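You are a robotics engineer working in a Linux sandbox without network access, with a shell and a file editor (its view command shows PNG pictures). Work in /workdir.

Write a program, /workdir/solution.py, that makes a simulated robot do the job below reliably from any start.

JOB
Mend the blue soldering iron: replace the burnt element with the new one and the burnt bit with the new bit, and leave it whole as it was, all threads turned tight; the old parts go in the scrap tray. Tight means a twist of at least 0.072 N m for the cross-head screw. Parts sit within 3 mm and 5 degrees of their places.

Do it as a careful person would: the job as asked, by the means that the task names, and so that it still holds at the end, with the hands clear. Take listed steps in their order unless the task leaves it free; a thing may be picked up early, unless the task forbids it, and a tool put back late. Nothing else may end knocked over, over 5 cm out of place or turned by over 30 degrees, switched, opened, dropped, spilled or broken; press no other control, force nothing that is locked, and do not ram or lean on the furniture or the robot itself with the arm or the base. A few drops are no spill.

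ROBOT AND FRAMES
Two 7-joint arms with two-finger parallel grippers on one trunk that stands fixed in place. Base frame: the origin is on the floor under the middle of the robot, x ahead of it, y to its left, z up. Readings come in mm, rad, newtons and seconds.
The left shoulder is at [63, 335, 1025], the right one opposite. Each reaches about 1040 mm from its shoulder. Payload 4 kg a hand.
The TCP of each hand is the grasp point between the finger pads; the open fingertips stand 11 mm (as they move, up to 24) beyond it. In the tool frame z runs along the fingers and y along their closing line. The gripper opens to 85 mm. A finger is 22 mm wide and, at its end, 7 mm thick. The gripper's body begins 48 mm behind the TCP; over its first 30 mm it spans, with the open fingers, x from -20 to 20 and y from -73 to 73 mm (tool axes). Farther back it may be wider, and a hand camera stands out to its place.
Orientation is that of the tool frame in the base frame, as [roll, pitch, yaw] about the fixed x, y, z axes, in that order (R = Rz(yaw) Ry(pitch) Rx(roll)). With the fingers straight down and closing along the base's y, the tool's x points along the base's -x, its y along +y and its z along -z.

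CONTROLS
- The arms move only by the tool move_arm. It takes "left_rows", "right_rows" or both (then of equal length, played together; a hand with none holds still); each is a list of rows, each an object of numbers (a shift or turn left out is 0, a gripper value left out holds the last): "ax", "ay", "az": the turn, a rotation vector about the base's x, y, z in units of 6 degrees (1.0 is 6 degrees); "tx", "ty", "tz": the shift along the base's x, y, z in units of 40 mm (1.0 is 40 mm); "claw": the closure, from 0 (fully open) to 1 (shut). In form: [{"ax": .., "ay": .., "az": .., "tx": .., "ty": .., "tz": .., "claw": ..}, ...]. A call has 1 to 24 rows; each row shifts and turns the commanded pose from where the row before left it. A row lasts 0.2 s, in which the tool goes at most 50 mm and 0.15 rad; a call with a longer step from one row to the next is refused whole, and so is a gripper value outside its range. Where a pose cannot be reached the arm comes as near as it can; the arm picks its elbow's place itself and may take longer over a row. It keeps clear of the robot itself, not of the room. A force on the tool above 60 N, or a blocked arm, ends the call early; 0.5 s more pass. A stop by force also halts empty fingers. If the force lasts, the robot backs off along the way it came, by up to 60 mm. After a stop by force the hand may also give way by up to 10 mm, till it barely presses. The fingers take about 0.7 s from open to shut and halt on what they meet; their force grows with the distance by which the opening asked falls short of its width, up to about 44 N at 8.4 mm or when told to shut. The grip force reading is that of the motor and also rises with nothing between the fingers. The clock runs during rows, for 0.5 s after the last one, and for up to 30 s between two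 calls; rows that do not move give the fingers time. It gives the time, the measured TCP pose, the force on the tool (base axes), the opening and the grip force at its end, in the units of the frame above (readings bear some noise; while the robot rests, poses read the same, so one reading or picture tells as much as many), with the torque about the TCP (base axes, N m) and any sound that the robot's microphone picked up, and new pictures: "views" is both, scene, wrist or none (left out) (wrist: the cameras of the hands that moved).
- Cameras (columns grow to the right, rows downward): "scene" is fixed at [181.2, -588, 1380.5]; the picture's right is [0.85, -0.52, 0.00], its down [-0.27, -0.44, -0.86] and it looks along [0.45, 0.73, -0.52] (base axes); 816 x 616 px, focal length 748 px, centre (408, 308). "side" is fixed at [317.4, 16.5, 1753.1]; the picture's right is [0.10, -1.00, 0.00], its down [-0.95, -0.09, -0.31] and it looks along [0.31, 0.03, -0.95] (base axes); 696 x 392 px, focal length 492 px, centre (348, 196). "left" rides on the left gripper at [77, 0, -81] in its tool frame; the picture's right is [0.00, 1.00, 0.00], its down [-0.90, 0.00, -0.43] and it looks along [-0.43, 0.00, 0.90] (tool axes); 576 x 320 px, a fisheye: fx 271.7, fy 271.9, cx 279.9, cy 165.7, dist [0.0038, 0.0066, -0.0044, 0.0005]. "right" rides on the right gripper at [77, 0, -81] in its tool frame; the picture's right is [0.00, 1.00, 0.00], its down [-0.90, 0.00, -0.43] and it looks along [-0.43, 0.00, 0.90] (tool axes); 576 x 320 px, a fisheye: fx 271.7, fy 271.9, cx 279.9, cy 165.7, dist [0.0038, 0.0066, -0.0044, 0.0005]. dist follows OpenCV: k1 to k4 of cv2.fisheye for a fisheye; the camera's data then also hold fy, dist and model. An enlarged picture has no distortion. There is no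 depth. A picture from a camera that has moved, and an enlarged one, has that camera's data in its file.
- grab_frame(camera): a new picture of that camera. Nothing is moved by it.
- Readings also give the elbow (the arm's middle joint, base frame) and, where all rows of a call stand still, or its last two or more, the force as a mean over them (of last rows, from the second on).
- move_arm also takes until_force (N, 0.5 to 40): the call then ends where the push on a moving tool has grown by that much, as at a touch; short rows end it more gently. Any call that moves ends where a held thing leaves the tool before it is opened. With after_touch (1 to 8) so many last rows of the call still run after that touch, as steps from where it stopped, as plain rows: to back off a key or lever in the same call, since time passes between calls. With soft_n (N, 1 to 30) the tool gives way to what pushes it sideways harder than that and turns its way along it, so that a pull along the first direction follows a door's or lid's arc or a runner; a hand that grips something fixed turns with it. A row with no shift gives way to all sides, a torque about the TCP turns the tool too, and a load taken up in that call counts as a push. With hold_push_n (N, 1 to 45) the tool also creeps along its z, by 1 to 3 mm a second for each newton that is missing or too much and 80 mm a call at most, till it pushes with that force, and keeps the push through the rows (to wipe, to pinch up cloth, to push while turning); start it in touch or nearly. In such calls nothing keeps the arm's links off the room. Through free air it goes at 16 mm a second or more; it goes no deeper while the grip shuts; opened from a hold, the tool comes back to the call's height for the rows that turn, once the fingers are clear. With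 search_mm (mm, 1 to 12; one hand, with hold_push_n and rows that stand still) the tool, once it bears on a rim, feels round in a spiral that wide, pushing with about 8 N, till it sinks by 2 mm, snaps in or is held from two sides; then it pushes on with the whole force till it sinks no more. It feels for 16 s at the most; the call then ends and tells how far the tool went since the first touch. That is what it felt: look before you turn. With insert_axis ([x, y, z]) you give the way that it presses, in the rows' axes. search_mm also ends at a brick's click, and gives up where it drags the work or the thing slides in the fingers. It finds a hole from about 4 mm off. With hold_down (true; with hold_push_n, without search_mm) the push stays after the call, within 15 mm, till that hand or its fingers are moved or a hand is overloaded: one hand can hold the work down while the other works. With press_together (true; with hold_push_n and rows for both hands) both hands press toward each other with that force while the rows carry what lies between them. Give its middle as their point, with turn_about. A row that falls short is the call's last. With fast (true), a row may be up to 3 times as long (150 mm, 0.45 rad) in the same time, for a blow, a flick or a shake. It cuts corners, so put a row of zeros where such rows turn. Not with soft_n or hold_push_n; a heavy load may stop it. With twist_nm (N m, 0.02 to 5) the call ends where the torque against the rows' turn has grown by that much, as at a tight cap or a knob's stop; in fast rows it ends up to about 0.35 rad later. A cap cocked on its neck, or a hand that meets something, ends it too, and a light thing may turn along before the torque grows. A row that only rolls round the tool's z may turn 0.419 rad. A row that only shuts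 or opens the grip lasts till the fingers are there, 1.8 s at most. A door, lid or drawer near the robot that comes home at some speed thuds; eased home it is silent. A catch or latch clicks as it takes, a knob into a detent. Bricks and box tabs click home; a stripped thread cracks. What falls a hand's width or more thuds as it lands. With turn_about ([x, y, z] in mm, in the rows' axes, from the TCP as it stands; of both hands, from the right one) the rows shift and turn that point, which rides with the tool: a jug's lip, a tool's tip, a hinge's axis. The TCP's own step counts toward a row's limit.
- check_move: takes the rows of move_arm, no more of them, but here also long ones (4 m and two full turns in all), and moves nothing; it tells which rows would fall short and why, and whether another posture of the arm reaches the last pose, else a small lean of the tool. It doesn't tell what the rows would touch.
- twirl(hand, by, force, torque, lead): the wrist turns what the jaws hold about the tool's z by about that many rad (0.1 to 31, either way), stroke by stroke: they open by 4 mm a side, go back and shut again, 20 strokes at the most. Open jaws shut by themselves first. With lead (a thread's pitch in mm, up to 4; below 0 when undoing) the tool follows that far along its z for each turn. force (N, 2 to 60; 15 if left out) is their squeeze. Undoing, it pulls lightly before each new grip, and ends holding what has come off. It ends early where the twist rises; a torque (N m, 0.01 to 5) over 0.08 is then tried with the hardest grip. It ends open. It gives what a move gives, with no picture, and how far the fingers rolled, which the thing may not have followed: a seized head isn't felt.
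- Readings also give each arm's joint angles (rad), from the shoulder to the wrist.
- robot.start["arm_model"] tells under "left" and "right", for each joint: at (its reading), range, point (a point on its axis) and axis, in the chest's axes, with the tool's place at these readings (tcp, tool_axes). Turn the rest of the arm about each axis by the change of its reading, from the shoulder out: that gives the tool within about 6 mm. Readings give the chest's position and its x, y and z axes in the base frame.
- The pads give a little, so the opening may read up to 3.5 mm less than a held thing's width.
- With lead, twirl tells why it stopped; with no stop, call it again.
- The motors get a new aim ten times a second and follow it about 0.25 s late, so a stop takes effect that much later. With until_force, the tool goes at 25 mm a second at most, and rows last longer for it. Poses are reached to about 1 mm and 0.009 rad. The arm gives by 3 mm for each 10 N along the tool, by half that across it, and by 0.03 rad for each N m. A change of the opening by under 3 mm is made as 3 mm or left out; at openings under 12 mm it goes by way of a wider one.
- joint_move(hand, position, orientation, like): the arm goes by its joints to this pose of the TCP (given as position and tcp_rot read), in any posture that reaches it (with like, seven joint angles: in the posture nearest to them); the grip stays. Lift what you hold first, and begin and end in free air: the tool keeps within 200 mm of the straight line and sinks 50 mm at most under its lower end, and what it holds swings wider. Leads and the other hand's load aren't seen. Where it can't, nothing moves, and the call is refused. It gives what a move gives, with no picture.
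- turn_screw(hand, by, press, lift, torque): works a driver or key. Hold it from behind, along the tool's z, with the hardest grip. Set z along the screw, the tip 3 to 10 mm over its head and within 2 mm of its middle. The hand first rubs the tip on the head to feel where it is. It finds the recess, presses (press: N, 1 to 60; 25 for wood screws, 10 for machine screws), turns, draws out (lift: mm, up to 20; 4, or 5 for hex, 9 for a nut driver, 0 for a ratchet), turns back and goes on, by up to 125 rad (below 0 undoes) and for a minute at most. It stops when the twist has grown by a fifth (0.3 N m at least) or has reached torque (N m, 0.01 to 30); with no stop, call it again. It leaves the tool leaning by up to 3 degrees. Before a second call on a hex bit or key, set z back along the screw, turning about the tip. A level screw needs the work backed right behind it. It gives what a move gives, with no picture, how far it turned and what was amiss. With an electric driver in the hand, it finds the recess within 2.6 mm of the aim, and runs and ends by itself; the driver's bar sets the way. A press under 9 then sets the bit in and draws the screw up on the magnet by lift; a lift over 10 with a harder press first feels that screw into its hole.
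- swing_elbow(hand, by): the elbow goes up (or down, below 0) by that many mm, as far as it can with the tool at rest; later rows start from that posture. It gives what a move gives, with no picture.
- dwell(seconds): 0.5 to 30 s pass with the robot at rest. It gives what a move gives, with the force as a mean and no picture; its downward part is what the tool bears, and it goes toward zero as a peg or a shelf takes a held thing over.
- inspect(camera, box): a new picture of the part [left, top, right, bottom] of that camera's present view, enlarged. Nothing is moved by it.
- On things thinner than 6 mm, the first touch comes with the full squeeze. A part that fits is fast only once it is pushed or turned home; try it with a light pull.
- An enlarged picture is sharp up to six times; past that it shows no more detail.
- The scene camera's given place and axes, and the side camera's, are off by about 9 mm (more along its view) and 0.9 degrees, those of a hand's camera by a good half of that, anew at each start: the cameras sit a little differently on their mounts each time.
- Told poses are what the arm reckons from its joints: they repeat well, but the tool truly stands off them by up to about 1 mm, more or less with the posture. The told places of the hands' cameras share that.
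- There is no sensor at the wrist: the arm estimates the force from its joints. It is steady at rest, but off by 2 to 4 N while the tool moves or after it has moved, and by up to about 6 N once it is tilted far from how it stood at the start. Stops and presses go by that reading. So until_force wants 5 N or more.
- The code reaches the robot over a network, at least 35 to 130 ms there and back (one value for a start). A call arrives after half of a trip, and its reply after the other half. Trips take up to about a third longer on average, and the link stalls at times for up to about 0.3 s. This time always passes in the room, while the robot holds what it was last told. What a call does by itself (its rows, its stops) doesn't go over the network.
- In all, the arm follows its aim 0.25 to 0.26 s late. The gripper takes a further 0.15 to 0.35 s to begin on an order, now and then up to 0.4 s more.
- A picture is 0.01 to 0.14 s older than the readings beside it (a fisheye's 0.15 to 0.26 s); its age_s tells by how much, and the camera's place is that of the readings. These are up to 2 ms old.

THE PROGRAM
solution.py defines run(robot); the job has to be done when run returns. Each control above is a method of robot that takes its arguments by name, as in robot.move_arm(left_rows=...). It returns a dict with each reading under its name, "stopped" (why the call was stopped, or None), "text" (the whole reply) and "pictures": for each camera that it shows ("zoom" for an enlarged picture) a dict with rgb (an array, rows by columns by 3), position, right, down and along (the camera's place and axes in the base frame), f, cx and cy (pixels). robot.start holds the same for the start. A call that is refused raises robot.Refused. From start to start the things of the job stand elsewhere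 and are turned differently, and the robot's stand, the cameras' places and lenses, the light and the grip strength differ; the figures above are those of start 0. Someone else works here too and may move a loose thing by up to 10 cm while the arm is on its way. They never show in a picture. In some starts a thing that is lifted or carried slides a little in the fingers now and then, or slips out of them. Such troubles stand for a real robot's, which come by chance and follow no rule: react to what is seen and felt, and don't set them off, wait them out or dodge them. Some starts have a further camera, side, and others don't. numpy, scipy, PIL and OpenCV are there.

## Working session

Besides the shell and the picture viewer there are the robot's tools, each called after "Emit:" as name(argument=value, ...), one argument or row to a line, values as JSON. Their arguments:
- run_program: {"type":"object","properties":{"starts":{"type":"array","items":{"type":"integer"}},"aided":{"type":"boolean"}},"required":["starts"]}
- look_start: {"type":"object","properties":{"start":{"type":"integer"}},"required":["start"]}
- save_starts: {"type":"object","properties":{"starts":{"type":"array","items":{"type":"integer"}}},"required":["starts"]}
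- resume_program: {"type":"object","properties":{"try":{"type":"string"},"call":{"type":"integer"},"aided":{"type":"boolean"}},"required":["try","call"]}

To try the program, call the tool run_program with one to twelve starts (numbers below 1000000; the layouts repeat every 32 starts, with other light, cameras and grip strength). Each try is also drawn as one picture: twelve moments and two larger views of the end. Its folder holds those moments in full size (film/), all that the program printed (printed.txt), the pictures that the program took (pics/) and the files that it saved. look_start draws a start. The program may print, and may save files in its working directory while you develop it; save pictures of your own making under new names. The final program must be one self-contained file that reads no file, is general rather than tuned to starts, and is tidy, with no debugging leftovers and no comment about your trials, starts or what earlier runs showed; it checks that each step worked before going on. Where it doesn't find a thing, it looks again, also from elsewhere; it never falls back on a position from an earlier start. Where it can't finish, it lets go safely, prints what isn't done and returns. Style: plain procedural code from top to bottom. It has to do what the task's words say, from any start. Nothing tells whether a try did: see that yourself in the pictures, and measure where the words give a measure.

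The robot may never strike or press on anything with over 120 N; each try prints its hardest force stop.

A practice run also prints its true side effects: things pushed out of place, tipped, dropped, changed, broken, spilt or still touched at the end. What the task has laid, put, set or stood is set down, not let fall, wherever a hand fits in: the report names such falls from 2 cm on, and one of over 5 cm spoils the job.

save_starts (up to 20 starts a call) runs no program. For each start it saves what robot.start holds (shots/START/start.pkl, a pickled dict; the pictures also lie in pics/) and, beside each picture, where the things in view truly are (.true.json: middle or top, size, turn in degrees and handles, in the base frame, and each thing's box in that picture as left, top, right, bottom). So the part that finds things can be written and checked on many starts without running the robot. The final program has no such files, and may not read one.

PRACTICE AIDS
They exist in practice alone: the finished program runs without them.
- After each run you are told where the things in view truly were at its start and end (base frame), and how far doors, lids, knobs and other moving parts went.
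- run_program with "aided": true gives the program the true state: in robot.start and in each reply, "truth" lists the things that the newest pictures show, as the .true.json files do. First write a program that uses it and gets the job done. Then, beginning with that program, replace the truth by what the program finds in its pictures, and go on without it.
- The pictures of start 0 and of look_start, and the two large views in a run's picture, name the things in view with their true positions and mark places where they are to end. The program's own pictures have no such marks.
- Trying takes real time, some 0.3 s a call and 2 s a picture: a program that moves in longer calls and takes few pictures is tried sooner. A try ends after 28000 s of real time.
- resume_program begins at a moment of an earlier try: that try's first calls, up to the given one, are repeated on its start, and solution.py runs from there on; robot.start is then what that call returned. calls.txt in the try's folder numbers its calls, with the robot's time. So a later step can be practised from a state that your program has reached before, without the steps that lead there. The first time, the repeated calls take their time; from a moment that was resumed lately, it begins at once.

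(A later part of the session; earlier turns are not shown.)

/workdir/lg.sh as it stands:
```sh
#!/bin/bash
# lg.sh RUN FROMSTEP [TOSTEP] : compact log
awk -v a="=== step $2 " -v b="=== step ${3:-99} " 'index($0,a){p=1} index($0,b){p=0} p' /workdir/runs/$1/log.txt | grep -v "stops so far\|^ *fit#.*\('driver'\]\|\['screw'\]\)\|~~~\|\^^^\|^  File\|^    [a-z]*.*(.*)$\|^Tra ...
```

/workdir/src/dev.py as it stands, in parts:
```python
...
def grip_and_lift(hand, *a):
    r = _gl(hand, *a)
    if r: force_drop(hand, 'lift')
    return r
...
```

```bash
cd /workdir && W=200 ./lg.sh 030_start11 1 2; W=200 ./lg.sh 030_start11 3 | head -70
```

```text
=== step 1 scrapping the burnt bit call 34 t 76.8 real 150
>take (old bit,(<[ 573.7 -396.6 758.7] z[ 0.99 -0.11 -0. ]>,<[ 635.3 -403.7 758.7] z[-0.99 0.11 0. ]>)) c 34 t 76.8
 choose_grip -> (3.06,right,(75,39,(0,0,18))) 
 fit#0 v [37] ['iron', 'element'] q 0.65 d [-0.47 0.72 -0.11] [-0. 0. -0.06]
 fit#1 v [37] ['bit'] q 0.80 d [ 0.04 0. -0.19] [0.01 0.11 0. ]
 confirm (right,old bit,64.00) -> True 
 grip_and_lift -> True w 8.0 F [-6. 2.1 -1.8]
take -> right 
>deliver c 43 t 120.8
FORCED DROP (1, 'way') old bit [573.93 20.33 987.77]
>take (old bit,(<[ 573.7 -396.6 758.7] z[ 0.99 -0.11 -0. ]>,<[ 635.3 -403.7 758.7] z[-0.99 0.11 0. ]>)) c 47 t 126.7
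 choose_grip -> (2.91,right,(75,39,(0,0,18))) 
 fit#2 v [51] ['iron', 'element'] q 0.60 d [ 0.08 0.68 -0.74] [ 0. 0. -0.01]
 fit#3 v [51] ['bit'] q 0.76 d [-0.28 0.02 0.7 ] [-0.07 -0.48 0. ]
 confirm (right,old bit,64.11) -> True 
 grip_and_lift -> True w 7.6 F [-6.1 1.2 -0.4]
take -> right 
>deliver c 58 t 142.8
 fit#4 v [64] ['tray'] q 0.86 d [ 1. -0.48 -1.12] [-0. 0. 0.12]
 search tray (<[ 611.9 -371.8 736.6] z[-0. 0. 1.]>,0.95)
 confirm (right,tray,0) -> True 
 fit#5 v [65] ['pivot', 'bit'] q 0.47 d [-0.1 0.07 -0.07] [0.01 0.54 0.03]
 fit#6 v [65] ['pivot', 'bit'] q 0.47 d [-0.28 -0.02 -0.01] [0.07 0.58 0.26]
 STOP 67 move_arm stopped in row 9 (right hand): TOUCH
 fit#7 v [70] ['tray'] q 0.95 d [ 1.1 -0.43 0.05] [-0. -0. -0.02]
 search tray (<[ 609.5 -371.6 739.5] z[-0. 0. 1.]>,0.93)
confirm (right,tray) -> True 
=== step 3 taking out the first screw call 434 t 910.0 real 1204
>take (first screw,(<[ 698.7 -113.8 752.4] z[-0. -0. 1.]>)) c 434 t 910.0
 choose_grip -> (3.69,left,(74,11.50,(-11.70,0,22.10))) 
 JOINT STEP FAILED left [ 1.94 0.53 0.78 2.31 -1.64 -0.89 0.45] [ 1.72 0.94 0.71 2.14 -1.48 -0.71 0.13]
 JOINT STEP FAILED left [ 1.94 0.53 0.78 2.31 -1.64 -0.89 0.45] [ 1.72 0.94 0.71 2.14 -1.48 -0.71 0.13]
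 JOINT STEP FAILED left [ 1.94 0.53 0.78 2.31 -1.64 -0.89 0.45] [ 1.74 0.83 0.75 2.14 -1.52 -0.72 0.27]
 JOINT STEP FAILED left [ 1.95 0.54 0.79 2.3 -1.64 -0.88 0.45] [ 1.72 0.94 0.71 2.14 -1.48 -0.71 0.13]
 JOINT STEP FAILED left [ 2.27 0.19 0.81 2.37 -1.83 -1.24 0.68] [ 1.72 0.94 0.71 2.14 -1.48 -0.71 0.13]
 fit#155 v [445] ['iron', 'element'] q 0.75 d [ 0.17 -0.69 0.35] [ 0. -0. 0.15]
 confirm (left,first screw,0) -> True 
 grip_and_lift -> True w 9.2 F [ 1.6 1.2 -1.4]
take -> left 
>deliver c 450 t 943.5
FORCED DROP (3, 'way') first screw [ 502.91 51.82 1072.82]
 TEXT move_arm ['heard: thud, thud']
 TEXT dwell ['heard: thud, thud, thud']
>take (first screw,(<[ 698.7 -113.8 752.4] z[-0. -0. 1.]>)) c 454 t 952.1
 choose_grip -> (2.97,left,(74,11.50,(-11.70,0,22.10))) 
 fit#157 v [457] ['iron', 'element'] q 0.75 d [-0.14 0.13 0.38] [0. 0. 0.23]
 fit#159 v [459] ['iron', 'element'] q 0.65 d [ 0.66 0.23 -0.06] [0. 0. 0.17]
 fit#161 v [461] ['iron', 'element'] q 0.67 d [-0.36 -0.75 -0.39] [ 0. -0. 0.11]
 >hunt (first screw,[553. 19.4 876.63]) c 461 t 965.5
 search screw (<[667. 108.9 745.4] z[-0.1 -0.99 0. ]>,0.40)
 search screw (<[673.8 97.9 745.4] z[-0.98 -0.21 0. ]>,0.27)
 search screw (<[662.5 102.4 745.4] z[1. 0. 0.]>,0.40)
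 search screw (<[678.8 100.4 745.4] z[-0.98 -0.21 0. ]>,0.18)
 search screw (<[550.3 170.3 767.4] z[ 0.91 -0.41 0. ]>,0.34)
 search screw (<[610.7 77.6 751.4] z[-0.81 -0.59 0. ]>,0.30)
 search screw (<[620.3 -56. 745.4] z[-0.98 0.21 0. ]>,0.62)
 search screw (<[625.6 -34.1 765.9] z[ 0. 0. -1.]>,-0.02)
 search screw (<[582.2 43.8 751.4] z[0.5 0.87 0. ]>,0.54)
 search screw (<[606.3 74.3 751.4] z[-0.74 -0.67 0. ]>,0.43)
 search screw (<[606.1 73.4 751.4] z[-0.74 -0.67 0. ]>,0.52)
 search screw (<[605.7 74.3 751.4] z[-0.74 -0.67 0. ]>,0.46)
 search screw (<[ 702.7 -169.9 767.4] z[-0.91 0.41 0. ]>,0.40)
 search screw (<[ 687.9 -154.7 767.4] z[0. 1. 0.]>,0.17)
 search screw (<[ 697. -108. 781.9] z[ 0. 0. -1.]>,0.36)
 search screw (<[618. -28. 765.9] z[ 0. 0. -1.]>,0.70)
 search screw (<[598. -48. 740.9] z[0. 0. 1.]>,-0.15)
 search screw (<[634.7 -34.6 751.4] z[-0.81 0.59 0. ]>,0.50)
 search screw (<[603.4 -34.4 765.9] z[ 0. 0. -1.]>,-0.10)
 search screw (<[300. -36. 740.9] z[0. 0. 1.]>,0.40)
 search screw (<[321. -22.7 745.4] z[-0.21 -0.98 0. ]>,-0.15)
 search screw (<[609.8 74.2 745.4] z[0.87 0.5 0. ]>,0.53)
 search screw (<[609.6 76.8 751.4] z[-0.81 -0.59 0. ]>,0.29)
 search screw (<[627.3 83.1 745.4] z[0.91 0.41 0. ]>,0.50)
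 search screw (<[629.4 84. 745.4] z[0.91 0.41 0. ]>,0.21)
 search screw (<[622.3 81.1 745.4] z[0.91 0.41 0. ]>,0.49)
 search screw (<[625.4 83. 745.4] z[0.91 0.41 0. ]>,0.21)
 search screw (<[640.3 67. 751.4] z[-0.98 -0.21 0. ]>,0.48)
 search screw (<[614.8 78.8 745.4] z[-0.87 -0.5 0. ]>,0.34)
 search screw (<[645.7 92. 745.4] z[0.98 0.21 0. ]>,0.44)
 search screw (<[631.7 85.1 745.4] z[0.91 0.41 0. ]>,0.21)
 search screw (<[537.3 70.9 751.4] z[ 0.91 -0.41 0. ]>,0.43)
 search screw (<[541.1 73.2 765.9] z[ 0. 0. -1.]>,0.15)
 search screw (<[579.2 38.8 751.4] z[0.5 0.87 0. ]>,0.53)
 search screw (<[584.7 50.2 751.4] z[0.59 0.81 0. ]>,0.30)
 search screw (<[611.2 74.8 751.4] z[-0.87 -0.5 0. ]>,0.49)
 search screw (<[590. 60.4 751.4] z[0.74 0.67 0. ]>,0.40)
 search screw (<[576. 108.5 767.4] z[0. 1. 0.]>,0.46)
 search screw (<[577.9 110.9 745.4] z[ 0.74 -0.67 0. ]>,-0.01)
 search screw (<[658.3 96. 745.4] z[-0.98 -0.21 0. ]>,0.41)
 search screw (<[626.9 83.2 745.4] z[0.91 0.41 0. ]>,0.21)
 search screw (<[532.8 9.8 751.4] z[ 0.87 -0.5 0. ]>,0.35)
 search screw (<[600.8 71.2 745.4] z[0.87 0.5 0. ]>,0.52)
 search screw (<[606. 74.6 751.4] z[-0.74 -0.67 0. ]>,0.23)
 search screw (<[804.8 277.2 745.4] z[-0.5 -0.87 0. ]>,0.50)
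 search screw (<[802.2 276.4 745.4] z[0.59 0.81 0. ]>,-0.07)
 search screw (<[808.6 280.7 745.4] z[-0.59 -0.81 0. ]>,0.46)
 search screw (<[804.8 278.7 745.4] z[0.59 0.81 0. ]>,0.05)
```

```bash
cd /workdir && grep -c "grip_and_lift.*True" runs/02[3-9]*/log.txt runs/03*/log.txt; grep -n -B6 -A3 "left the tool" runs/0[23]*/log.txt | grep -v "fit#" | cut -c1-190 | head -90
```

```text
runs/023_start0/log.txt:2
runs/023_start1/log.txt:2
runs/023_start2/log.txt:9
runs/023_start3/log.txt:2
runs/025_start0/log.txt:2
runs/025_start1/log.txt:2
runs/025_start3/log.txt:3
runs/025_start5/log.txt:2
runs/027_start0/log.txt:1
runs/027_start1/log.txt:4
runs/027_start3/log.txt:13
runs/027_start5/log.txt:2
runs/028_start0/log.txt:14
runs/028_start1/log.txt:13
runs/028_start2/log.txt:11
runs/028_start5/log.txt:13
runs/029_start0/log.txt:6
runs/029_start17/log.txt:14
runs/029_start27/log.txt:11
runs/029_start6/log.txt:7
runs/030_start11/log.txt:4
runs/030_start30/log.txt:14
runs/030_start38/log.txt:12
runs/030_start48/log.txt:14
runs/025_start3/log.txt-30-  search driver (<[ 496.4 -219.5  757.2] z[ 0.43  0.9  -0.03]>,0.58)
runs/025_start3/log.txt-31- confirm (right,driver,0) -> True 
runs/025_start3/log.txt-32- grip_and_lift  -> True w 27.2 F [-0.4 -1.2 -1.9]
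runs/025_start3/log.txt-33-take  -> right 
runs/025_start3/log.txt-34->pass_driver (right) c 65 t 162.2
runs/025_start3/log.txt:35:   STOP 67 joint_move stopped (right hand): the held thing left the tool
runs/025_start3/log.txt-36->hunt (driver,[ 465.18 -189.18  794.71]) c 67 t 166.4
runs/025_start3/log.txt-37- search driver (<[ 478.1 -200.3  758. ] z[ 0.62  0.78 -0.04]>,0.69)
runs/025_start3/log.txt-38->take (driver) c 77 t 195.4
--
runs/027_start0/log.txt-13- confirm (right,old bit,64.00) -> True 
runs/027_start0/log.txt-14- grip_and_lift  -> True w 8.0 F [2.5 0.5 3.1]
runs/027_start0/log.txt-15-take  -> right 
runs/027_start0/log.txt-16->deliver  c 41 t 120.8
runs/027_start0/log.txt:17:   STOP 43 joint_move stopped (right hand): the held thing left the tool
runs/027_start0/log.txt-18-   TEXT joint_move ['heard: thud']
runs/027_start0/log.txt-19->hunt (old bit,[546.34  67.25 962.62]) c 44 t 124.8
runs/027_start0/log.txt-20- search bit (<[550.5  65.7 744.3] z[-0.03  1.   -0.01]>,0.71)
--
runs/027_start5/log.txt-381-  spun tip-head [-0.78 -1.09 -1.78] F [0.5 0.5 5.7] M [-0.15  0.37  0.18]
runs/027_start5/log.txt-382- stroke  -> 0 t 1103.4 TRUE [636.0, -11.0, 887.0] [877.0, 896.0] tilt 0 yaw 145.0
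runs/027_start5/log.txt-386- watch  -> 4.60 tip [ -9.08  -0.75 163.22] grip [-1.55 -0.42  2.39]
runs/027_start5/log.txt:387:   STOP 532 move_arm stopped in row 18 (left hand): the held thing left the tool
runs/027_start5/log.txt-388->hunt (driver,[ 607.85   10.75 1090.49]) c 533 t 1112.6
runs/027_start5/log.txt-389- search driver (<[783.4 140.1 755.9] z[-0.77 -0.63 -0.02]>,0.64)
runs/027_start5/log.txt-390->take (driver) c 546 t 1145.0
--
runs/028_start2/log.txt-339- confirm (right,first screw,0) -> True 
runs/028_start2/log.txt-340- grip_and_lift  -> True w 8.8 F [ 0.5 -2.3 -2.3]
runs/028_start2/log.txt-341-take  -> right 
runs/028_start2/log.txt-342->deliver  c 466 t 1020.6
runs/028_start2/log.txt:343:   STOP 469 joint_move stopped (right hand): the held thing left the tool
runs/028_start2/log.txt-344-   TEXT joint_move ['heard: thud']
runs/028_start2/log.txt-345->hunt (first screw,[ 632.14 -119.43  944.58]) c 470 t 1026.8
runs/028_start2/log.txt-346- search screw (<[673.2 -27.5 764.7] z[-0. -0. -1.]>,0.33)
--
runs/029_start0/log.txt-31-  search driver (<[ 526.7 -226.1  756.5] z[-0.29  0.95 -0.04]>,0.57)
runs/029_start0/log.txt-32- confirm (right,driver,0) -> True 
runs/029_start0/log.txt-33- grip_and_lift  -> True w 27.2 F [ 2.  -2.   2.7]
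runs/029_start0/log.txt-34-take  -> right 
runs/029_start0/log.txt-35->pass_driver (right) c 63 t 161.0
runs/029_start0/log.txt:36:   STOP 65 joint_move stopped (right hand): the held thing left the tool
runs/029_start0/log.txt-37->hunt (driver,[ 442.36 -181.66  821.53]) c 66 t 167.9
runs/029_start0/log.txt-38- search driver (<[ 521.4 -231.1  759. ] z[ 0.52  0.85 -0.08]>,0.66)
runs/029_start0/log.txt-39-HUNTED driver <[ 521.4 -231.1  759. ] z[ 0.52  0.85 -0.08]> [([577.0, -143.0, 755.0], 0, 60.0)]
--
runs/029_start27/log.txt-296- confirm (right,second screw,0) -> True 
runs/029_start27/log.txt-297- grip_and_lift  -> True w 8.8 F [  5.5   4.1 -13.2]
runs/029_start27/log.txt-298-FORCED DROP (4, 'lift') second screw [635.47 151.01 877.5 ]
runs/029_start27/log.txt-299-take  -> right 
runs/029_start27/log.txt-300->deliver  c 439 t 895.8
runs/029_start27/log.txt:301:   STOP 440 joint_move stopped (right hand): the held thing left the tool
runs/029_start27/log.txt-302->hunt (second screw,[698.87 117.36 857.94]) c 441 t 899.0
runs/029_start27/log.txt-303- search screw (<[728.2  87.3 745.1] z[-0.67  0.74  0.  ]>,0.57)
runs/029_start27/log.txt-304-HUNTED second screw <[728.2  87.3 745.1] z[-0.67  0.74  0.  ]> [([636.0, 150.0, 887.0], 0, -95.0), ([636.0, 189.0, 887.0], 0, 157.0), ([712.0, 95.0, 750.0], 0, -
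```

```bash
cd /workdir && W=200 ./lg.sh 030_start30 2 3 | grep -v "watch\|spun\|stroke\|fit#" | head -50;  W=200 ./lg.sh 030_start30 4 | grep -v "fit#" | head -150
```

```text
=== step 2 undoing the screws call 56 t 149.2 real 223
>take (driver) c 56 t 149.2
 choose_grip -> (1.60,right,(90,86,(0,0,13))) 
 search driver (<[ 493. -258.6 756.6] z[ 0.06 1. -0.03]>,0.64)
 confirm (right,driver,0) -> True 
 grip_and_lift -> True w 27.2 F [ 0.9 -0.1 -0.9]
take -> right 
>pass_driver (right) c 66 t 164.2
FORCED DROP (2, 'way') driver [449.96 30.31 960.66]
 TEXT move_arm ['heard: thud']
>hunt (driver,[450.65 30.31 960.56]) c 71 t 178.4
 search driver (<[449.2 7.3 756. ] z[-0.02 -1. -0.02]>,0.71)
 JOINT STEP FAILED right [ 0.95 0.07 -0.1 2.12 0.54 0.81 -1.4 ] [ 1.92 0.98 0.72 1.48 0.27 1.32 -2.14]
 JOINT STEP FAILED right [ 1.43 0.53 0.3 1.79 0.41 1.07 -1.77] [ 1.92 0.98 0.72 1.48 0.27 1.32 -2.14]
 JOINT STEP FAILED right [ 1.43 0.45 0.3 1.73 0.41 1.19 -1.72] [ 1.93 0.88 0.75 1.44 0.31 1.43 -2.07]
 JOINT STEP FAILED right [ 1.8 0.43 0.53 1.74 0.42 1.44 -1.95] [ 2.11 0.65 0.83 1.63 0.39 1.49 -2.11]
 JOINT STEP FAILED right [ 2.07 0.01 0.39 1.94 0.44 1.79 -2.25] [ 2.34 0.41 0.9 1.75 0.48 1.67 -2.18]
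 JOINT STEP FAILED right [ 2.07 0.01 0.39 1.94 0.44 1.79 -2.25] [ 1.89 0.69 0.25 1.98 0.77 1.12 -2.58]
 JOINT STEP FAILED right [ 2.07 0.01 0.39 1.94 0.44 1.79 -2.25] [ 1.98 0.35 0.32 1.96 0.61 1.46 -2.41]
 JOINT STEP FAILED right [ 2.07 0.01 0.39 1.94 0.44 1.79 -2.25] [ 1.89 0.55 0.26 1.94 0.76 1.27 -2.46]
 JOINT STEP FAILED right [ 2.07 0.01 0.39 1.94 0.44 1.79 -2.25] [ 2.2 -0.12 0.25 2.06 0.31 1.89 -2.49]
 JOINT STEP FAILED right [ 2.07 0.01 0.39 1.94 0.44 1.79 -2.25] [ 2.32 -0.2 0.07 2.12 0.09 1.95 -2.78]
 search driver (<[449.4 7.1 756.4] z[-0.03 -1. -0.04]>,0.63)
HUNTED driver <[449.4 7.1 756.4] z[-0.03 -1. -0.04]> [([446.0, -97.0, 755.0], 22, -92.0)]
>take (driver) c 92 t 227.9
 choose_grip -> (1.40,right,(90,86,(0,0,13))) 
 search driver (<[448.2 6.3 756.3] z[-0.02 -1. -0.03]>,0.62)
 confirm (right,driver,0) -> True 
 grip_and_lift -> True w 27.2 F [ 0.8 -0.6 -0.7]
take -> right 
>pass_driver (right) c 102 t 243.6
>drive (first screw,1) c 113 t 262.6
 take_stations -> lean 2.5
drive -> True 
>drive (second screw,1) c 222 t 477.7
 take_stations -> lean 5.0
drive -> True 
>drive (third screw,1) c 316 t 675.0
 take_stations -> lean 5.0
drive -> True 
>pass_driver (left) c 417 t 882.5
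>deliver c 441 t 942.5
 STOP 446 move_arm stopped in row 9 (right hand): TOUCH
=== step 4 taking out the second screw call 480 t 1019.7 real 1275
>take (second screw,(<[653.9 -56.2 752.1] z[-0. -0. 1.]>)) c 480 t 1019.7
 choose_grip -> (3.83,right,(74,11.50,(-11.70,0,22.10))) 
 confirm (right,second screw,0) -> True 
 grip_and_lift -> True w 8.8 F [-2. -1.4 0.5]
take -> right 
>deliver c 490 t 1039.0
FORCED DROP (4, 'way') second screw [ 638.33 -124.91 775.65]
>take (second screw,(<[653.9 -56.2 752.1] z[-0. -0. 1.]>)) c 494 t 1047.1
 choose_grip -> (2.84,right,(74,11.50,(-11.70,0,22.10))) 
 search rack (<[662.1 -84.5 739.4] z[0. 0. 1.]>,0.79)
 search rack (<[661.8 -85.2 740.1] z[0. 0. 1.]>,0.70)
 search rack (<[662. -85.2 740. ] z[0. 0. 1.]>,0.71)
 >hunt (second screw,[ 670.66 -113.72 752.28]) c 503 t 1064.6
 search screw (<[644.7 -28.7 781. ] z[ 0. 0. -1.]>,0.78)
 search screw (<[633. -21.9 766.5] z[ 0.91 -0.41 0. ]>,0.61)
HUNTED second screw <[633. -21.9 766.5] z[ 0.91 -0.41 0. ]> [([636.0, 89.0, 887.0], 0, 60.0), ([645.0, -28.0, 761.0], 0, 82.0)]
 confirm (right,second screw,0) -> False 
 choose_grip -> (347.97,left,(90,11.50,(-11,0,21.50))) 
 >lay_in_the_open (second screw) c 511 t 1085.5
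 search screw (<[642.8 -26.5 781. ] z[ 0. 0. -1.]>,0.70)
 confirm (right,second screw) -> True 
 choose_grip -> (7327.19,right,(90,11.50,(-11,0,21.50))) 
 >lay_in_the_open (second screw) c 515 t 1094.2
 search screw (<[644.8 -28.5 781. ] z[ 0. 0. -1.]>,0.80)
 confirm (right,second screw) -> True 
 grip_and_lift -> True w 8.8 F [ 1.1 -0.2 -1.1]
 >set_in_the_open (right,[-8.53 0. 22.01],0) c 525 t 1109.0
 STOP 531 move_arm stopped in row 6 (right hand): TOUCH
 >hunt (second screw,[480. 220. 752.03]) c 533 t 1129.1
HUNTED second screw <[482. 210. 744.5] z[0. 1. 0.]> [([636.0, 89.0, 887.0], 0, 60.0), ([482.0, 219.0, 744.0], 89, 1.0)]
 choose_grip -> (347.97,right,(90,11.50,(-11,0,21.50))) 
 >lay_in_the_open (second screw) c 544 t 1156.5
 search screw (<[481. 210.6 744.5] z[0.1 0.99 0. ]>,0.67)
 confirm (left,second screw) -> True 
 grip_and_lift -> True w 8.8 F [ 2. 0.9 -0.7]
 >set_in_the_open (left,[-7.5 0. 20.99],0) c 553 t 1171.9
 STOP 556 move_arm stopped in row 7 (left hand): TOUCH
 >hunt (second screw,[480. 220. 752.03]) c 558 t 1184.6
HUNTED second screw <[480.5 205. 744.5] z[0. 1. 0.]> [([636.0, 89.0, 887.0], 0, 60.0), ([480.0, 215.0, 744.0], 89, 2.0)]
 choose_grip -> (347.96,right,(90,11.50,(-11,0,21.50))) 
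 >lay_in_the_open (second screw) c 566 t 1202.8
 search screw (<[479.5 205.5 744.5] z[0. 1. 0.]>,0.73)
 confirm (left,second screw) -> True 
 grip_and_lift -> True w 8.8 F [ 2.4 2.4 -1.4]
 >set_in_the_open (left,[-8.37 0. 21.85],25) c 575 t 1218.4
 STOP 578 move_arm stopped in row 8 (left hand): TOUCH
 >hunt (second screw,[480. 220. 752.03]) c 580 t 1231.4
HUNTED second screw <[482. 205.1 744.5] z[-0.1 0.99 0. ]> [([636.0, 89.0, 887.0], 0, 60.0), ([480.0, 215.0, 744.0], 89, 5.0)]
 choose_grip -> (347.96,right,(90,11.50,(-11,0,21.50))) 
 >lay_in_the_open (second screw) c 588 t 1247.8
 search screw (<[480.5 204.5 744.5] z[0. 1. 0.]>,0.62)
 confirm (left,second screw) -> True 
 grip_and_lift -> False w 20.1 F [ 2.3 0. -0.7]
 choose_grip -> (348.13,left,(90,11.50,(-11,0,21.50))) 
 >lay_in_the_open (second screw) c 599 t 1265.0
 search screw (<[455.5 193.5 740. ] z[0. 0. 1.]>,-0.15)
 search screw (<[455.5 193.5 740. ] z[0. 0. 1.]>,-0.15)
 search screw (<[455.5 193.5 740. ] z[0. 0. 1.]>,-0.15)
 >hunt (second screw,[480.53 204.48 744.53]) c 606 t 1274.9
HUNTED second screw <[551.6 222.9 744.5] z[-0.41 0.91 0. ]> [([636.0, 89.0, 887.0], 0, 60.0), ([547.0, 232.0, 744.0], 89, 27.0)]
 confirm (left,second screw) -> False 
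 choose_grip -> (348.63,left,(90,11.50,(-11,0,21.50))) 
 >lay_in_the_open (second screw) c 615 t 1296.0
 search screw (<[550.8 222.7 744.5] z[-0.31 0.95 0. ]>,0.60)
 confirm (left,second screw) -> True 
 grip_and_lift -> True w 8.8 F [ 2.9 0.5 -1.2]
 >set_in_the_open (left,[-7.5 0. 20.99],0) c 623 t 1309.6
 STOP 626 move_arm stopped in row 7 (left hand): TOUCH
 >hunt (second screw,[480. 220. 752.03]) c 628 t 1322.7
HUNTED second screw <[480. 207. 744.5] z[0. 1. 0.]> [([636.0, 89.0, 887.0], 0, 60.0), ([480.0, 216.0, 744.0], 89, 4.0)]
 choose_grip -> (347.97,right,(90,11.50,(-11,0,21.50))) 
 >lay_in_the_open (second screw) c 635 t 1339.8
 search screw (<[480. 206.5 744.5] z[0. 1. 0.]>,0.70)
 confirm (left,second screw) -> True 
 grip_and_lift -> True w 8.8 F [2.6 0.3 0.7]
 >set_in_the_open (left,[-7.5 0. 20.99],0) c 645 t 1355.8
 STOP 648 move_arm stopped in row 8 (left hand): TOUCH
 >hunt (second screw,[480. 220. 752.03]) c 650 t 1368.7
HUNTED second screw <[480. 208. 744.5] z[0. 1. 0.]> [([636.0, 89.0, 887.0], 0, 60.0), ([480.0, 217.0, 744.0], 89, 4.0)]
<run_path>.Failed: the second screw could not be taken
Trouble in taking out the second screw: the second screw could not be taken
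=== step 5 taking out the third screw call 659 t 1387.9 real 1690
>take (third screw,(<[662.1 -85. 752.3] z[ 0. -0. 1.]>)) c 659 t 1387.9
 choose_grip -> (3.65,left,(74,11.50,(-11.70,0,22.10))) 
 confirm (left,third screw,0) -> True 
 grip_and_lift -> True w 8.8 F [ 2.5 2. -1.5]
take -> left 
>deliver c 670 t 1406.2
 JOINT STEP FAILED left [ 2.26 0.51 1.42 2.3 -1.24 -0.47 0.45] [ 1.51 1.29 0.7 1.89 -0.95 -0.68 -0.35]
 JOINT STEP FAILED left [ 2.26 0.51 1.42 2.3 -1.24 -0.47 0.45] [ 1.88 0.9 1.06 2.1 -1.09 -0.58 0.05]
 JOINT STEP FAILED left [ 2.26 0.51 1.42 2.3 -1.24 -0.47 0.45] [ 1.61 0.95 0.91 1.96 -0.93 -0.48 -0.11]
 JOINT STEP FAILED left [ 2.26 0.57 1.37 2.32 -1.17 -0.54 0.29] [ 1.83 0.73 1.07 2.18 -0.95 -0.48 0.01]
 search rack (<[662.9 -85.1 739.7] z[0. 0. 1.]>,0.81)
 confirm (left,rack,0) -> True 
 search rack (<[662.7 -85.5 740.4] z[-0. 0. 1.]>,0.82)
 confirm (left,rack,0) -> True 
 lower_into -> True foot-goal [-0.11 0.09 -0.41] F [-1.4 2.5 4.1] TRUE [663.0, -86.0, 762.0] [752.0, 771.0] tilt 1 yaw 164.0
 search rack (<[662.4 -87.1 740.2] z[-0. 0. 1.]>,0.79)
confirm (left,third screw,0) -> True 
 JOINT STEP FAILED left [ 1.47 1.3 0.7 1.83 -0.96 -0.65 -0.32] [ 1.8 0.75 1.08 2.13 -0.95 -0.43 0.03]
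 JOINT STEP FAILED left [ 1.62 1.01 0.88 1.98 -0.95 -0.55 -0.13] [ 1.8 0.75 1.08 2.13 -0.95 -0.43 0.03]
 JOINT STEP FAILED left [ 1.62 1.01 0.88 1.98 -0.95 -0.55 -0.13] [ 1.86 0.75 1.06 2.2 -0.98 -0.53 0.03]
 JOINT STEP FAILED left [ 1.62 1.01 0.88 1.98 -0.95 -0.55 -0.13] [ 1.86 0.75 1.06 2.2 -0.98 -0.53 0.03]
=== step 6 scrapping the burnt element call 699 t 1475.6 real 1811
>take (old element,(<[ 631.2 -309. 785.3] z[ 0.96 0.17 -0.23]>,<[ 726.1 -292.5 785.3] z[-0.96 -0.17 -0.23]>)) c 699 t 1475.6
 choose_grip -> (1.75,right,(70,32,(0,0,15))) 
 confirm (right,old element,0) -> True 
 grip_and_lift -> True w 18.4 F [ 0.9 -0.6 -1.9]
take -> right 
>deliver c 709 t 1493.5
 JOINT STEP FAILED right [-0.12 1.07 -0.55 1.36 -1.03 0.89 2.18] [-0.17 0.85 -0.45 1.55 -1.84 0.33 0.96]
FORCED DROP (6, 'way') old element [624.87 70.17 892. ]
 STOP 713 joint_move stopped (right hand): the arm was blocked
 JOINT STEP FAILED right [-0.13 1. -0.56 1.47 -1.11 0.74 1.86] [-0.15 0.96 -0.5 1.46 -1.44 0.61 1.57]
 JOINT STEP FAILED right [-0.12 0.98 -0.56 1.48 -1.1 0.73 1.84] [-0.23 0.75 -0.53 1.56 -1.9 0.17 0.8 ]
 search tray (<[ 676.8 -315.1 739. ] z[-0. -0. 1.]>,0.95)
 confirm (right,tray,0) -> True 
 STOP 724 move_arm stopped in row 10 (right hand): TOUCH
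 search tray (<[ 683. -315.6 736.6] z[0. 0. 1.]>,0.95)
confirm (right,tray) -> True 
=== step 7 fitting the new element call 730 t 1537.0 real 1882
>take (new element,(<[625.1 70.3 869.5] z[ 0. -0. 1.]>)) c 730 t 1537.0
 choose_grip -> (1.99,left,(70,32,(0,0,15))) 
 search element (<[562.2 94.6 738.9] z[-0. 0. 1.]>,0.78)
 confirm (left,new element,0) -> True 
 grip_and_lift -> True w 18.0 F [ 2. 0.6 -1.3]
take -> left 
>deliver c 742 t 1563.4
 JOINT STEP FAILED left [ 1.95 0.59 0.89 2.07 -1.9 -0.71 0.28] [ 1.63 0.33 0.05 2.35 -2.65 -1.59 0.68]
 confirm (left,iron,0) -> True 
 lower_into -> True foot-goal [ 0.54 -0.03 -1.28] F [2.5 1.6 2.6] TRUE [625.0, 70.0, 919.0] [869.0, 968.0] tilt 0 yaw 149.0
confirm (left,new element,0) -> True 
=== step 8 putting in the third screw call 761 t 1599.0 real 1941
>take (third screw,(<[637.3 89.8 876.4] z[ 0. -0. 1.]>)) c 761 t 1599.0
 choose_grip -> (3.88,left,(74,11.50,(-11.70,0,22.10))) 
 search rack (<[662.8 -86.9 740. ] z[-0. 0. 1.]>,0.80)
 confirm (left,third screw,0) -> True 
 grip_and_lift -> True w 8.8 F [ 0.7 0.8 -0.5]
take -> left 
>deliver c 774 t 1624.1
FORCED DROP (8, 'way') third screw [ 614.05 -51.39 1070.89]
 TEXT move_arm ['heard: thud']
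>take (third screw,(<[637.3 89.8 876.4] z[ 0. -0. 1.]>)) c 778 t 1632.3
 choose_grip -> (3.66,left,(74,11.50,(-11.70,0,22.10))) 
 search rack (<[662.5 -86.8 739.9] z[-0. -0. 1.]>,0.71)
 search rack (<[662.4 -87.2 739.9] z[-0. -0. 1.]>,0.66)
 search rack (<[662.7 -87.1 739.8] z[-0. 0. 1.]>,0.66)
 >hunt (third screw,[662.18 -87.19 752.32]) c 785 t 1647.7
 search screw (<[ 638.2 -126.2 759. ] z[ 0. 0. -1.]>,0.74)
```

```bash
cd /workdir && W=200 ./lg.sh 030_start30 8 | grep -v "fit#" | tail -n +15 | head -70; grep -i "refus" runs/030_start*/calls.txt | cut -c1-260 | head -8; grep -c "JOINT STEP FAILED" runs/030*/log.txt; sed -n 436,450p runs/030_start11/calls.txt | cut -c1-250
```

```text
 search rack (<[662.7 -87.1 739.8] z[-0. 0. 1.]>,0.66)
 >hunt (third screw,[662.18 -87.19 752.32]) c 785 t 1647.7
 search screw (<[ 638.2 -126.2 759. ] z[ 0. 0. -1.]>,0.74)
 search screw (<[ 638.2 -126.2 740. ] z[0. 0. 1.]>,0.59)
HUNTED third screw <[ 638.2 -126.2 740. ] z[0. 0. 1.]> [([639.0, -126.0, 750.0], 0, 45.0), ([610.0, -85.0, 749.0], 180, 173.0), ([480.0, 217.0, 744.0], 89, 4.0)]
 confirm (left,third screw,0) -> False 
 choose_grip -> (28.44,left,(66,11.50,(-11.40,0,23.60))) 
 >lay_in_the_open (third screw) c 796 t 1677.6
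 search screw (<[ 641.2 -125.2 759. ] z[ 0. 0. -1.]>,0.69)
 confirm (left,third screw) -> True 
 choose_grip -> (7398.79,left,(90,11.50,(-11,0,21.50))) 
 >lay_in_the_open (third screw) c 801 t 1690.7
 route left 25 cost 11.8 [ 577.23 -125.19 788.56] [ 1.51 1.24 0.75 1.59 1.32 0.34 -2.59]
 search screw (<[ 639.2 -125.2 740. ] z[0. 0. 1.]>,0.55)
 confirm (left,third screw) -> True 
 choose_grip -> (27.91,left,(66,11.50,(-11.40,0,23.60))) 
 >lay_in_the_open (third screw) c 805 t 1698.9
 search screw (<[ 641.2 -125.2 759. ] z[ 0. 0. -1.]>,0.68)
 confirm (left,third screw) -> True 
 choose_grip -> (7592.33,left,(90,11.50,(-11,0,21.50))) 
 >lay_in_the_open (third screw) c 810 t 1709.0
 route left 25 cost 11.7 [ 577.23 -125.19 788.56] [ 1.5 1.23 0.74 1.59 1.34 0.36 -2.6 ]
 search screw (<[ 639.2 -125.2 740. ] z[0. 0. 1.]>,0.55)
 confirm (left,third screw) -> True 
 choose_grip -> (27.90,left,(66,11.50,(-11.40,0,23.60))) 
 >lay_in_the_open (third screw) c 815 t 1717.3
 search screw (<[ 641.2 -125.2 759. ] z[ 0. 0. -1.]>,0.72)
 confirm (left,third screw) -> True 
 choose_grip -> (7590.91,left,(90,11.50,(-11,0,21.50))) 
 >lay_in_the_open (third screw) c 820 t 1727.8
 route left 25 cost 11.7 [ 577.23 -125.19 788.56] [ 1.55 1.27 0.82 1.59 1.23 0.29 -2.54]
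 search screw (<[ 639.2 -126.2 740. ] z[0. 0. 1.]>,0.54)
 confirm (left,third screw) -> True 
 choose_grip -> (27.91,left,(66,11.50,(-11.40,0,23.60))) 
 >lay_in_the_open (third screw) c 825 t 1735.6
 search screw (<[ 641.2 -125.2 759. ] z[ 0. 0. -1.]>,0.69)
 confirm (left,third screw) -> True 
 choose_grip -> (7596.63,left,(90,11.50,(-11,0,21.50))) 
 >lay_in_the_open (third screw) c 830 t 1745.8
 route left 25 cost 11.7 [ 577.23 -125.19 788.56] [ 1.53 1.26 0.79 1.59 1.27 0.31 -2.57]
 search screw (<[ 639.2 -125.2 740. ] z[0. 0. 1.]>,0.51)
 confirm (left,third screw) -> True 
<run_path>.Failed: the third screw could not be taken
Trouble in putting in the third screw: the third screw could not be taken
>take (third screw,(<[637.3 89.8 876.4] z[ 0. -0. 1.]>)) c 837 t 1761.3
 choose_grip -> (28.38,left,(66,11.50,(-11.40,0,23.60))) 
 >lay_in_the_open (third screw) c 837 t 1761.3
 search screw (<[ 641.2 -125.2 759. ] z[ 0. 0. -1.]>,0.70)
 confirm (left,third screw) -> True 
 choose_grip -> (7609.59,left,(90,11.50,(-11,0,21.50))) 
 >lay_in_the_open (third screw) c 841 t 1770.4
 route left 25 cost 11.7 [ 577.23 -125.19 788.56] [ 1.5 1.23 0.73 1.59 1.35 0.36 -2.61]
 search screw (<[ 639.2 -126.2 740. ] z[0. 0. 1.]>,0.57)
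 confirm (left,third screw) -> True 
 choose_grip -> (27.87,left,(66,11.50,(-11.40,0,23.60))) 
 >lay_in_the_open (third screw) c 846 t 1778.5
 search screw (<[ 641.2 -125.2 759. ] z[ 0. 0. -1.]>,0.69)
 confirm (left,third screw) -> True 
 choose_grip -> (7634.84,left,(90,11.50,(-11,0,21.50))) 
 >lay_in_the_open (third screw) c 851 t 1788.6
 route left 25 cost 11.7 [ 577.23 -125.19 788.56] [ 1.5 1.23 0.73 1.59 1.35 0.37 -2.61]
 search screw (<[ 639.2 -125.2 740. ] z[0. 0. 1.]>,0.56)
 confirm (left,third screw) -> True 
 choose_grip -> (27.89,left,(66,11.50,(-11.40,0,23.60))) 
 >lay_in_the_open (third screw) c 856 t 1796.2
 search screw (<[ 641.2 -124.2 759. ] z[ 0. 0. -1.]>,0.68)
 confirm (left,third screw) -> True 
 choose_grip -> (7646.57,left,(90,11.50,(-11,0,21.50))) 
 >lay_in_the_open (third screw) c 861 t 1806.3
 route left 25 cost 14.4 [ 577.23 -124.19 788.56] [ 1.29 1.13 0.36 1.59 1.62 0.66 -2.67]
runs/030_start11/log.txt:6
runs/030_start30/log.txt:22
runs/030_start38/log.txt:7
runs/030_start48/log.txt:12
436 916.8 s joint_move
437 919.8 s joint_move
438 922.7 s joint_move
439 925.8 s joint_move
440 927.4 s joint_move
441 928.6 s joint_move
442 931.3 s joint_move
443 932.9 s joint_move
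444 936.1 s joint_move
445 936.5 s inspect
446 937.6 s move_arm
447 939.5 s move_arm
448 940.3 s move_arm
449 941.7 s move_arm
450 943.5 s move_arm
```

```bash
cd /workdir && cat runs/026_start3/printed.txt | cut -c1-260 | head -50; grep -h "JOINT STEP FAILED" runs/029*/log.txt runs/030*/log.txt runs/028*/log.txt | sed 's/  */ /g' | cut -c19- | head -100 | awk 'NR%2'
```

```text
 right [ 0.02 -0.09  0.35  1.71 -0.03  1.34  0.33] ok [-0.06 -0.08  0.28  1.71 -0.04  1.35  0.34] None
 right [-0.2  0.1  0.   1.9  0.8  0.3  0. ] ok [-0.17  0.1   0.04  1.9   0.77  0.3   0.02] None
A right [-0.29  0.61 -0.4   2.13  1.17 -0.96 -0.3 ] ok [-0.29  0.61 -0.4   2.13  1.17 -0.96 -0.3 ] None
L left [ 0.3   0.72 -0.74  0.65  0.7   1.64  2.53] ok [ 0.3   0.73 -0.75  0.64  0.71  1.65  2.53] None
f1.00 right [ 0.02  0.94 -0.52  2.11  0.44 -1.37  0.22] REFUSED it found no way there; nothing moved
f0.75 right [-0.06  0.86 -0.49  2.11  0.62 -1.27  0.09] ok [-0.05  0.85 -0.48  2.12  0.62 -1.27  0.08] None
A right [-0.29  0.61 -0.4   2.13  1.17 -0.96 -0.3 ] ok [-0.28  0.61 -0.4   2.13  1.16 -0.96 -0.29] None
L0 left [ 1.    0.07 -0.04  1.25  0.    1.81  2.58] ok [ 0.95  0.08 -0.1   1.25  0.01  1.81  2.58] None
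B free right [ 0.02  0.94 -0.52  2.11  0.44 -1.37  0.22] REFUSED it found no way there; nothing moved
C free right [ 0.29  1.02 -0.73  2.06 -0.24 -1.65  0.44] ok [ 0.31  1.   -0.69  2.06 -0.25 -1.64  0.41] None
B free right [ 0.02  0.94 -0.52  2.11  0.44 -1.37  0.22] ok [ 0.02  0.94 -0.52  2.11  0.44 -1.37  0.22] None
Lf0.25 left [ 0.82  0.24 -0.21  1.1   0.18  1.77  2.57] ok [ 0.81  0.24 -0.23  1.1   0.18  1.77  2.56] None
Lf0.50 left [ 0.65  0.4  -0.39  0.95  0.35  1.73  2.56] ok [ 0.64  0.41 -0.4   0.94  0.35  1.74  2.56] None
Lf0.75 left [ 0.47  0.56 -0.57  0.8   0.53  1.68  2.54] ok [ 0.47  0.56 -0.56  0.8   0.52  1.68  2.55] None
Lf1.00 left [ 0.3   0.72 -0.74  0.65  0.7   1.64  2.53] ok [ 0.29  0.73 -0.75  0.64  0.71  1.65  2.54] None
L0 left [ 1.    0.07 -0.04  1.25  0.    1.81  2.58] ok [ 0.96  0.07 -0.08  1.25  0.    1.81  2.58] None
 right [-0.29  0.61 -0.4   2.13  1.17 -0.96 -0.3 ] ok [-0.29  0.62 -0.4   2.13  1.18 -0.96 -0.3 ] None
 right [-0.2  0.1  0.   1.9  0.8  0.3  0. ] ok [-0.23  0.1  -0.03  1.9   0.78  0.3   0.02] None
 right [ 0.02 -0.09  0.35  1.71 -0.03  1.34  0.33] ok [-0.05 -0.09  0.28  1.71 -0.04  1.34  0.34] None
 left [ 0.1   0.41 -0.53  1.08  0.23  1.55  1.97] ok [ 0.09  0.41 -0.53  1.07  0.23  1.55  1.97] None
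 left [-0.06  0.41 -0.53  1.45  0.54  0.71  1.37] ok [-0.05  0.41 -0.52  1.45  0.53  0.72  1.37] None
 left [-0.15  0.41 -0.53  1.58  1.28  0.16  0.44] ok [-0.15  0.41 -0.54  1.58  1.31  0.17  0.42] None
g1.00 left [-0.19  0.4  -0.48  1.71  2.09 -0.39 -0.56] ok [-0.18  0.4  -0.47  1.71  2.06 -0.39 -0.54] None
h0.50 left [-0.17  0.41 -0.5   1.64  1.68 -0.11 -0.06] ok [-0.14  0.4  -0.47  1.64  1.63 -0.12 -0.02] None
h0.75 left [-0.18  0.4  -0.49  1.67  1.88 -0.25 -0.31] ok [-0.2   0.41 -0.53  1.68  1.9  -0.23 -0.32] None
h1.00 left [-0.19  0.4  -0.48  1.71  2.09 -0.39 -0.56] ok [-0.18  0.4  -0.47  1.71  2.08 -0.39 -0.56] None
 right [-0.18 0.57 -0.04 1.64 0.73 0.01 1.61] [-0.01 0.49 0.24 1.56 1.81 -0.54 1.06]
 left [-0.11 0.48 -0.38 1.54 0.61 0.55 1.03] [-0.39 0.55 -0.67 1.81 1.59 -0.18 -0.04]
 right [ 0.11 0.79 0.09 1.25 0.76 -0.14 1.3 ] [ 0.23 0.73 0.41 1.18 1.65 -0.71 0.94]
 right [-0.11 0.78 -0.88 2.12 0.14 -1.14 0.35] [ 0.12 0.84 -0.92 2.02 -0.26 -1.34 0.54]
 right [ 0.5 0.69 -0.04 1.28 -0.96 0.78 0.96] [ 0.57 0.61 -0.2 1.37 -1.67 0.02 1.49]
 left [-0.15 0.2 -0.35 1.78 0.52 0.4 0.99] [-0.33 0.32 -0.33 2.07 1.2 -0.55 0.3 ]
 left [ 1.94 0.53 0.78 2.31 -1.64 -0.89 0.45] [ 1.72 0.94 0.71 2.14 -1.48 -0.71 0.13]
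 left [ 1.95 0.54 0.79 2.3 -1.64 -0.88 0.45] [ 1.72 0.94 0.71 2.14 -1.48 -0.71 0.13]
 right [ 0.95 0.07 -0.1 2.12 0.54 0.81 -1.4 ] [ 1.92 0.98 0.72 1.48 0.27 1.32 -2.14]
 right [ 1.43 0.45 0.3 1.73 0.41 1.19 -1.72] [ 1.93 0.88 0.75 1.44 0.31 1.43 -2.07]
 right [ 2.07 0.01 0.39 1.94 0.44 1.79 -2.25] [ 2.34 0.41 0.9 1.75 0.48 1.67 -2.18]
 right [ 2.07 0.01 0.39 1.94 0.44 1.79 -2.25] [ 1.98 0.35 0.32 1.96 0.61 1.46 -2.41]
 right [ 2.07 0.01 0.39 1.94 0.44 1.79 -2.25] [ 2.2 -0.12 0.25 2.06 0.31 1.89 -2.49]
 left [ 2.26 0.51 1.42 2.3 -1.24 -0.47 0.45] [ 1.51 1.29 0.7 1.89 -0.95 -0.68 -0.35]
 left [ 2.26 0.51 1.42 2.3 -1.24 -0.47 0.45] [ 1.61 0.95 0.91 1.96 -0.93 -0.48 -0.11]
 left [ 1.47 1.3 0.7 1.83 -0.96 -0.65 -0.32] [ 1.8 0.75 1.08 2.13 -0.95 -0.43 0.03]
 left [ 1.62 1.01 0.88 1.98 -0.95 -0.55 -0.13] [ 1.86 0.75 1.06 2.2 -0.98 -0.53 0.03]
 right [-0.12 1.07 -0.55 1.36 -1.03 0.89 2.18] [-0.17 0.85 -0.45 1.55 -1.84 0.33 0.96]
 right [-0.12 0.98 -0.56 1.48 -1.1 0.73 1.84] [-0.23 0.75 -0.53 1.56 -1.9 0.17 0.8 ]
 left [ 0.07 0.53 -0.25 1.49 0.66 0.48 0.93] [-0.26 0.55 -0.56 1.78 1.55 -0.23 -0.02]
 right [ 0.39 0.81 0. 1.36 -1.36 -0.02 1.43] [ 0.59 0.83 -0.07 1.33 -2.19 -0.72 2. ]
 right [-0.08 1.03 -0.47 0.94 -1.81 0.35 0.91] [-0.26 0.78 -0.5 1.24 -2.77 -0.62 -0. ]
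 right [-0.08 1.03 -0.47 0.94 -1.81 0.35 0.91] [-0.26 0.78 -0.5 1.24 -2.77 -0.62 -0. ]
 left [-0.18 0.17 -0.35 1.79 0.61 0.45 0.99] [-0.34 0.31 -0.32 2.08 1.23 -0.52 0.31]
 right [ 0.6 0.82 -0.31 1. -1.27 0.48 1.57] [ 0.69 0.78 -0.4 1.06 -1.83 -0.17 2.04]
 right [ 0.97 0.89 -0.01 1.22 -1.51 0.02 1.3 ] [ 1.74 0.95 0.63 1.64 -2.02 -0.91 0.8 ]
 right [ 2.07 0.45 0.68 2. -1.98 -1.18 0.86] [ 1.74 1.02 0.62 1.64 -2.02 -0.88 0.73]
 right [ 1.67 0.78 0.93 1.86 -0.75 -0.04 -0.65] [ 1.66 0.83 0.79 1.98 -1. -0.42 -0.24]
 left [ 0.2 0.39 0.01 1.53 1.32 0.18 -1.63] [ 0.04 0.36 -0.12 1.65 2.25 -0.38 -2.04]
 right [ 0.66 0.95 0.37 0.76 -1.06 1.01 0.87] [ 0.7 0.85 -0. 0.94 -1.65 0.13 1.54]
 left [-0.4 0.14 -0.58 1.84 0.58 0.39 0.87] [-0.47 0.3 -0.46 2.1 1.22 -0.55 0.24]
 right [ 1.65 0.73 1.03 1.76 -0.79 0.3 -0.76] [ 1.67 0.81 0.87 1.92 -0.98 -0.23 -0.35]
 right [ 1.66 0.79 0.93 1.86 -0.75 -0.04 -0.65] [ 1.69 0.77 0.98 1.85 -0.75 0. -0.64]
 left [-0.18 0.18 -0.36 1.78 0.62 0.47 0.98] [-0.35 0.32 -0.34 2.07 1.24 -0.52 0.3 ]
 left [-0. 0.38 -0.33 1.54 1.2 0.17 -0.63] [-0.06 0.35 -0.28 1.7 2.13 -0.47 -1.4 ]
 left [ 0.18 0.17 -0.05 1.79 1.45 0.05 -0.96] [ 0.02 0.47 -0.18 1.92 1.51 -0.63 -0.65]
 right [-0.38 0.95 -0.64 1.61 -1.11 0.81 2.28] [-0.4 0.78 -0.56 1.57 -1.91 0.16 1.05]
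 right [ 0.23 0.33 0. 1.67 -0.61 0.92 0.92] [ 0.13 0.35 -0.42 1.72 -1.44 0.01 1.59]
```

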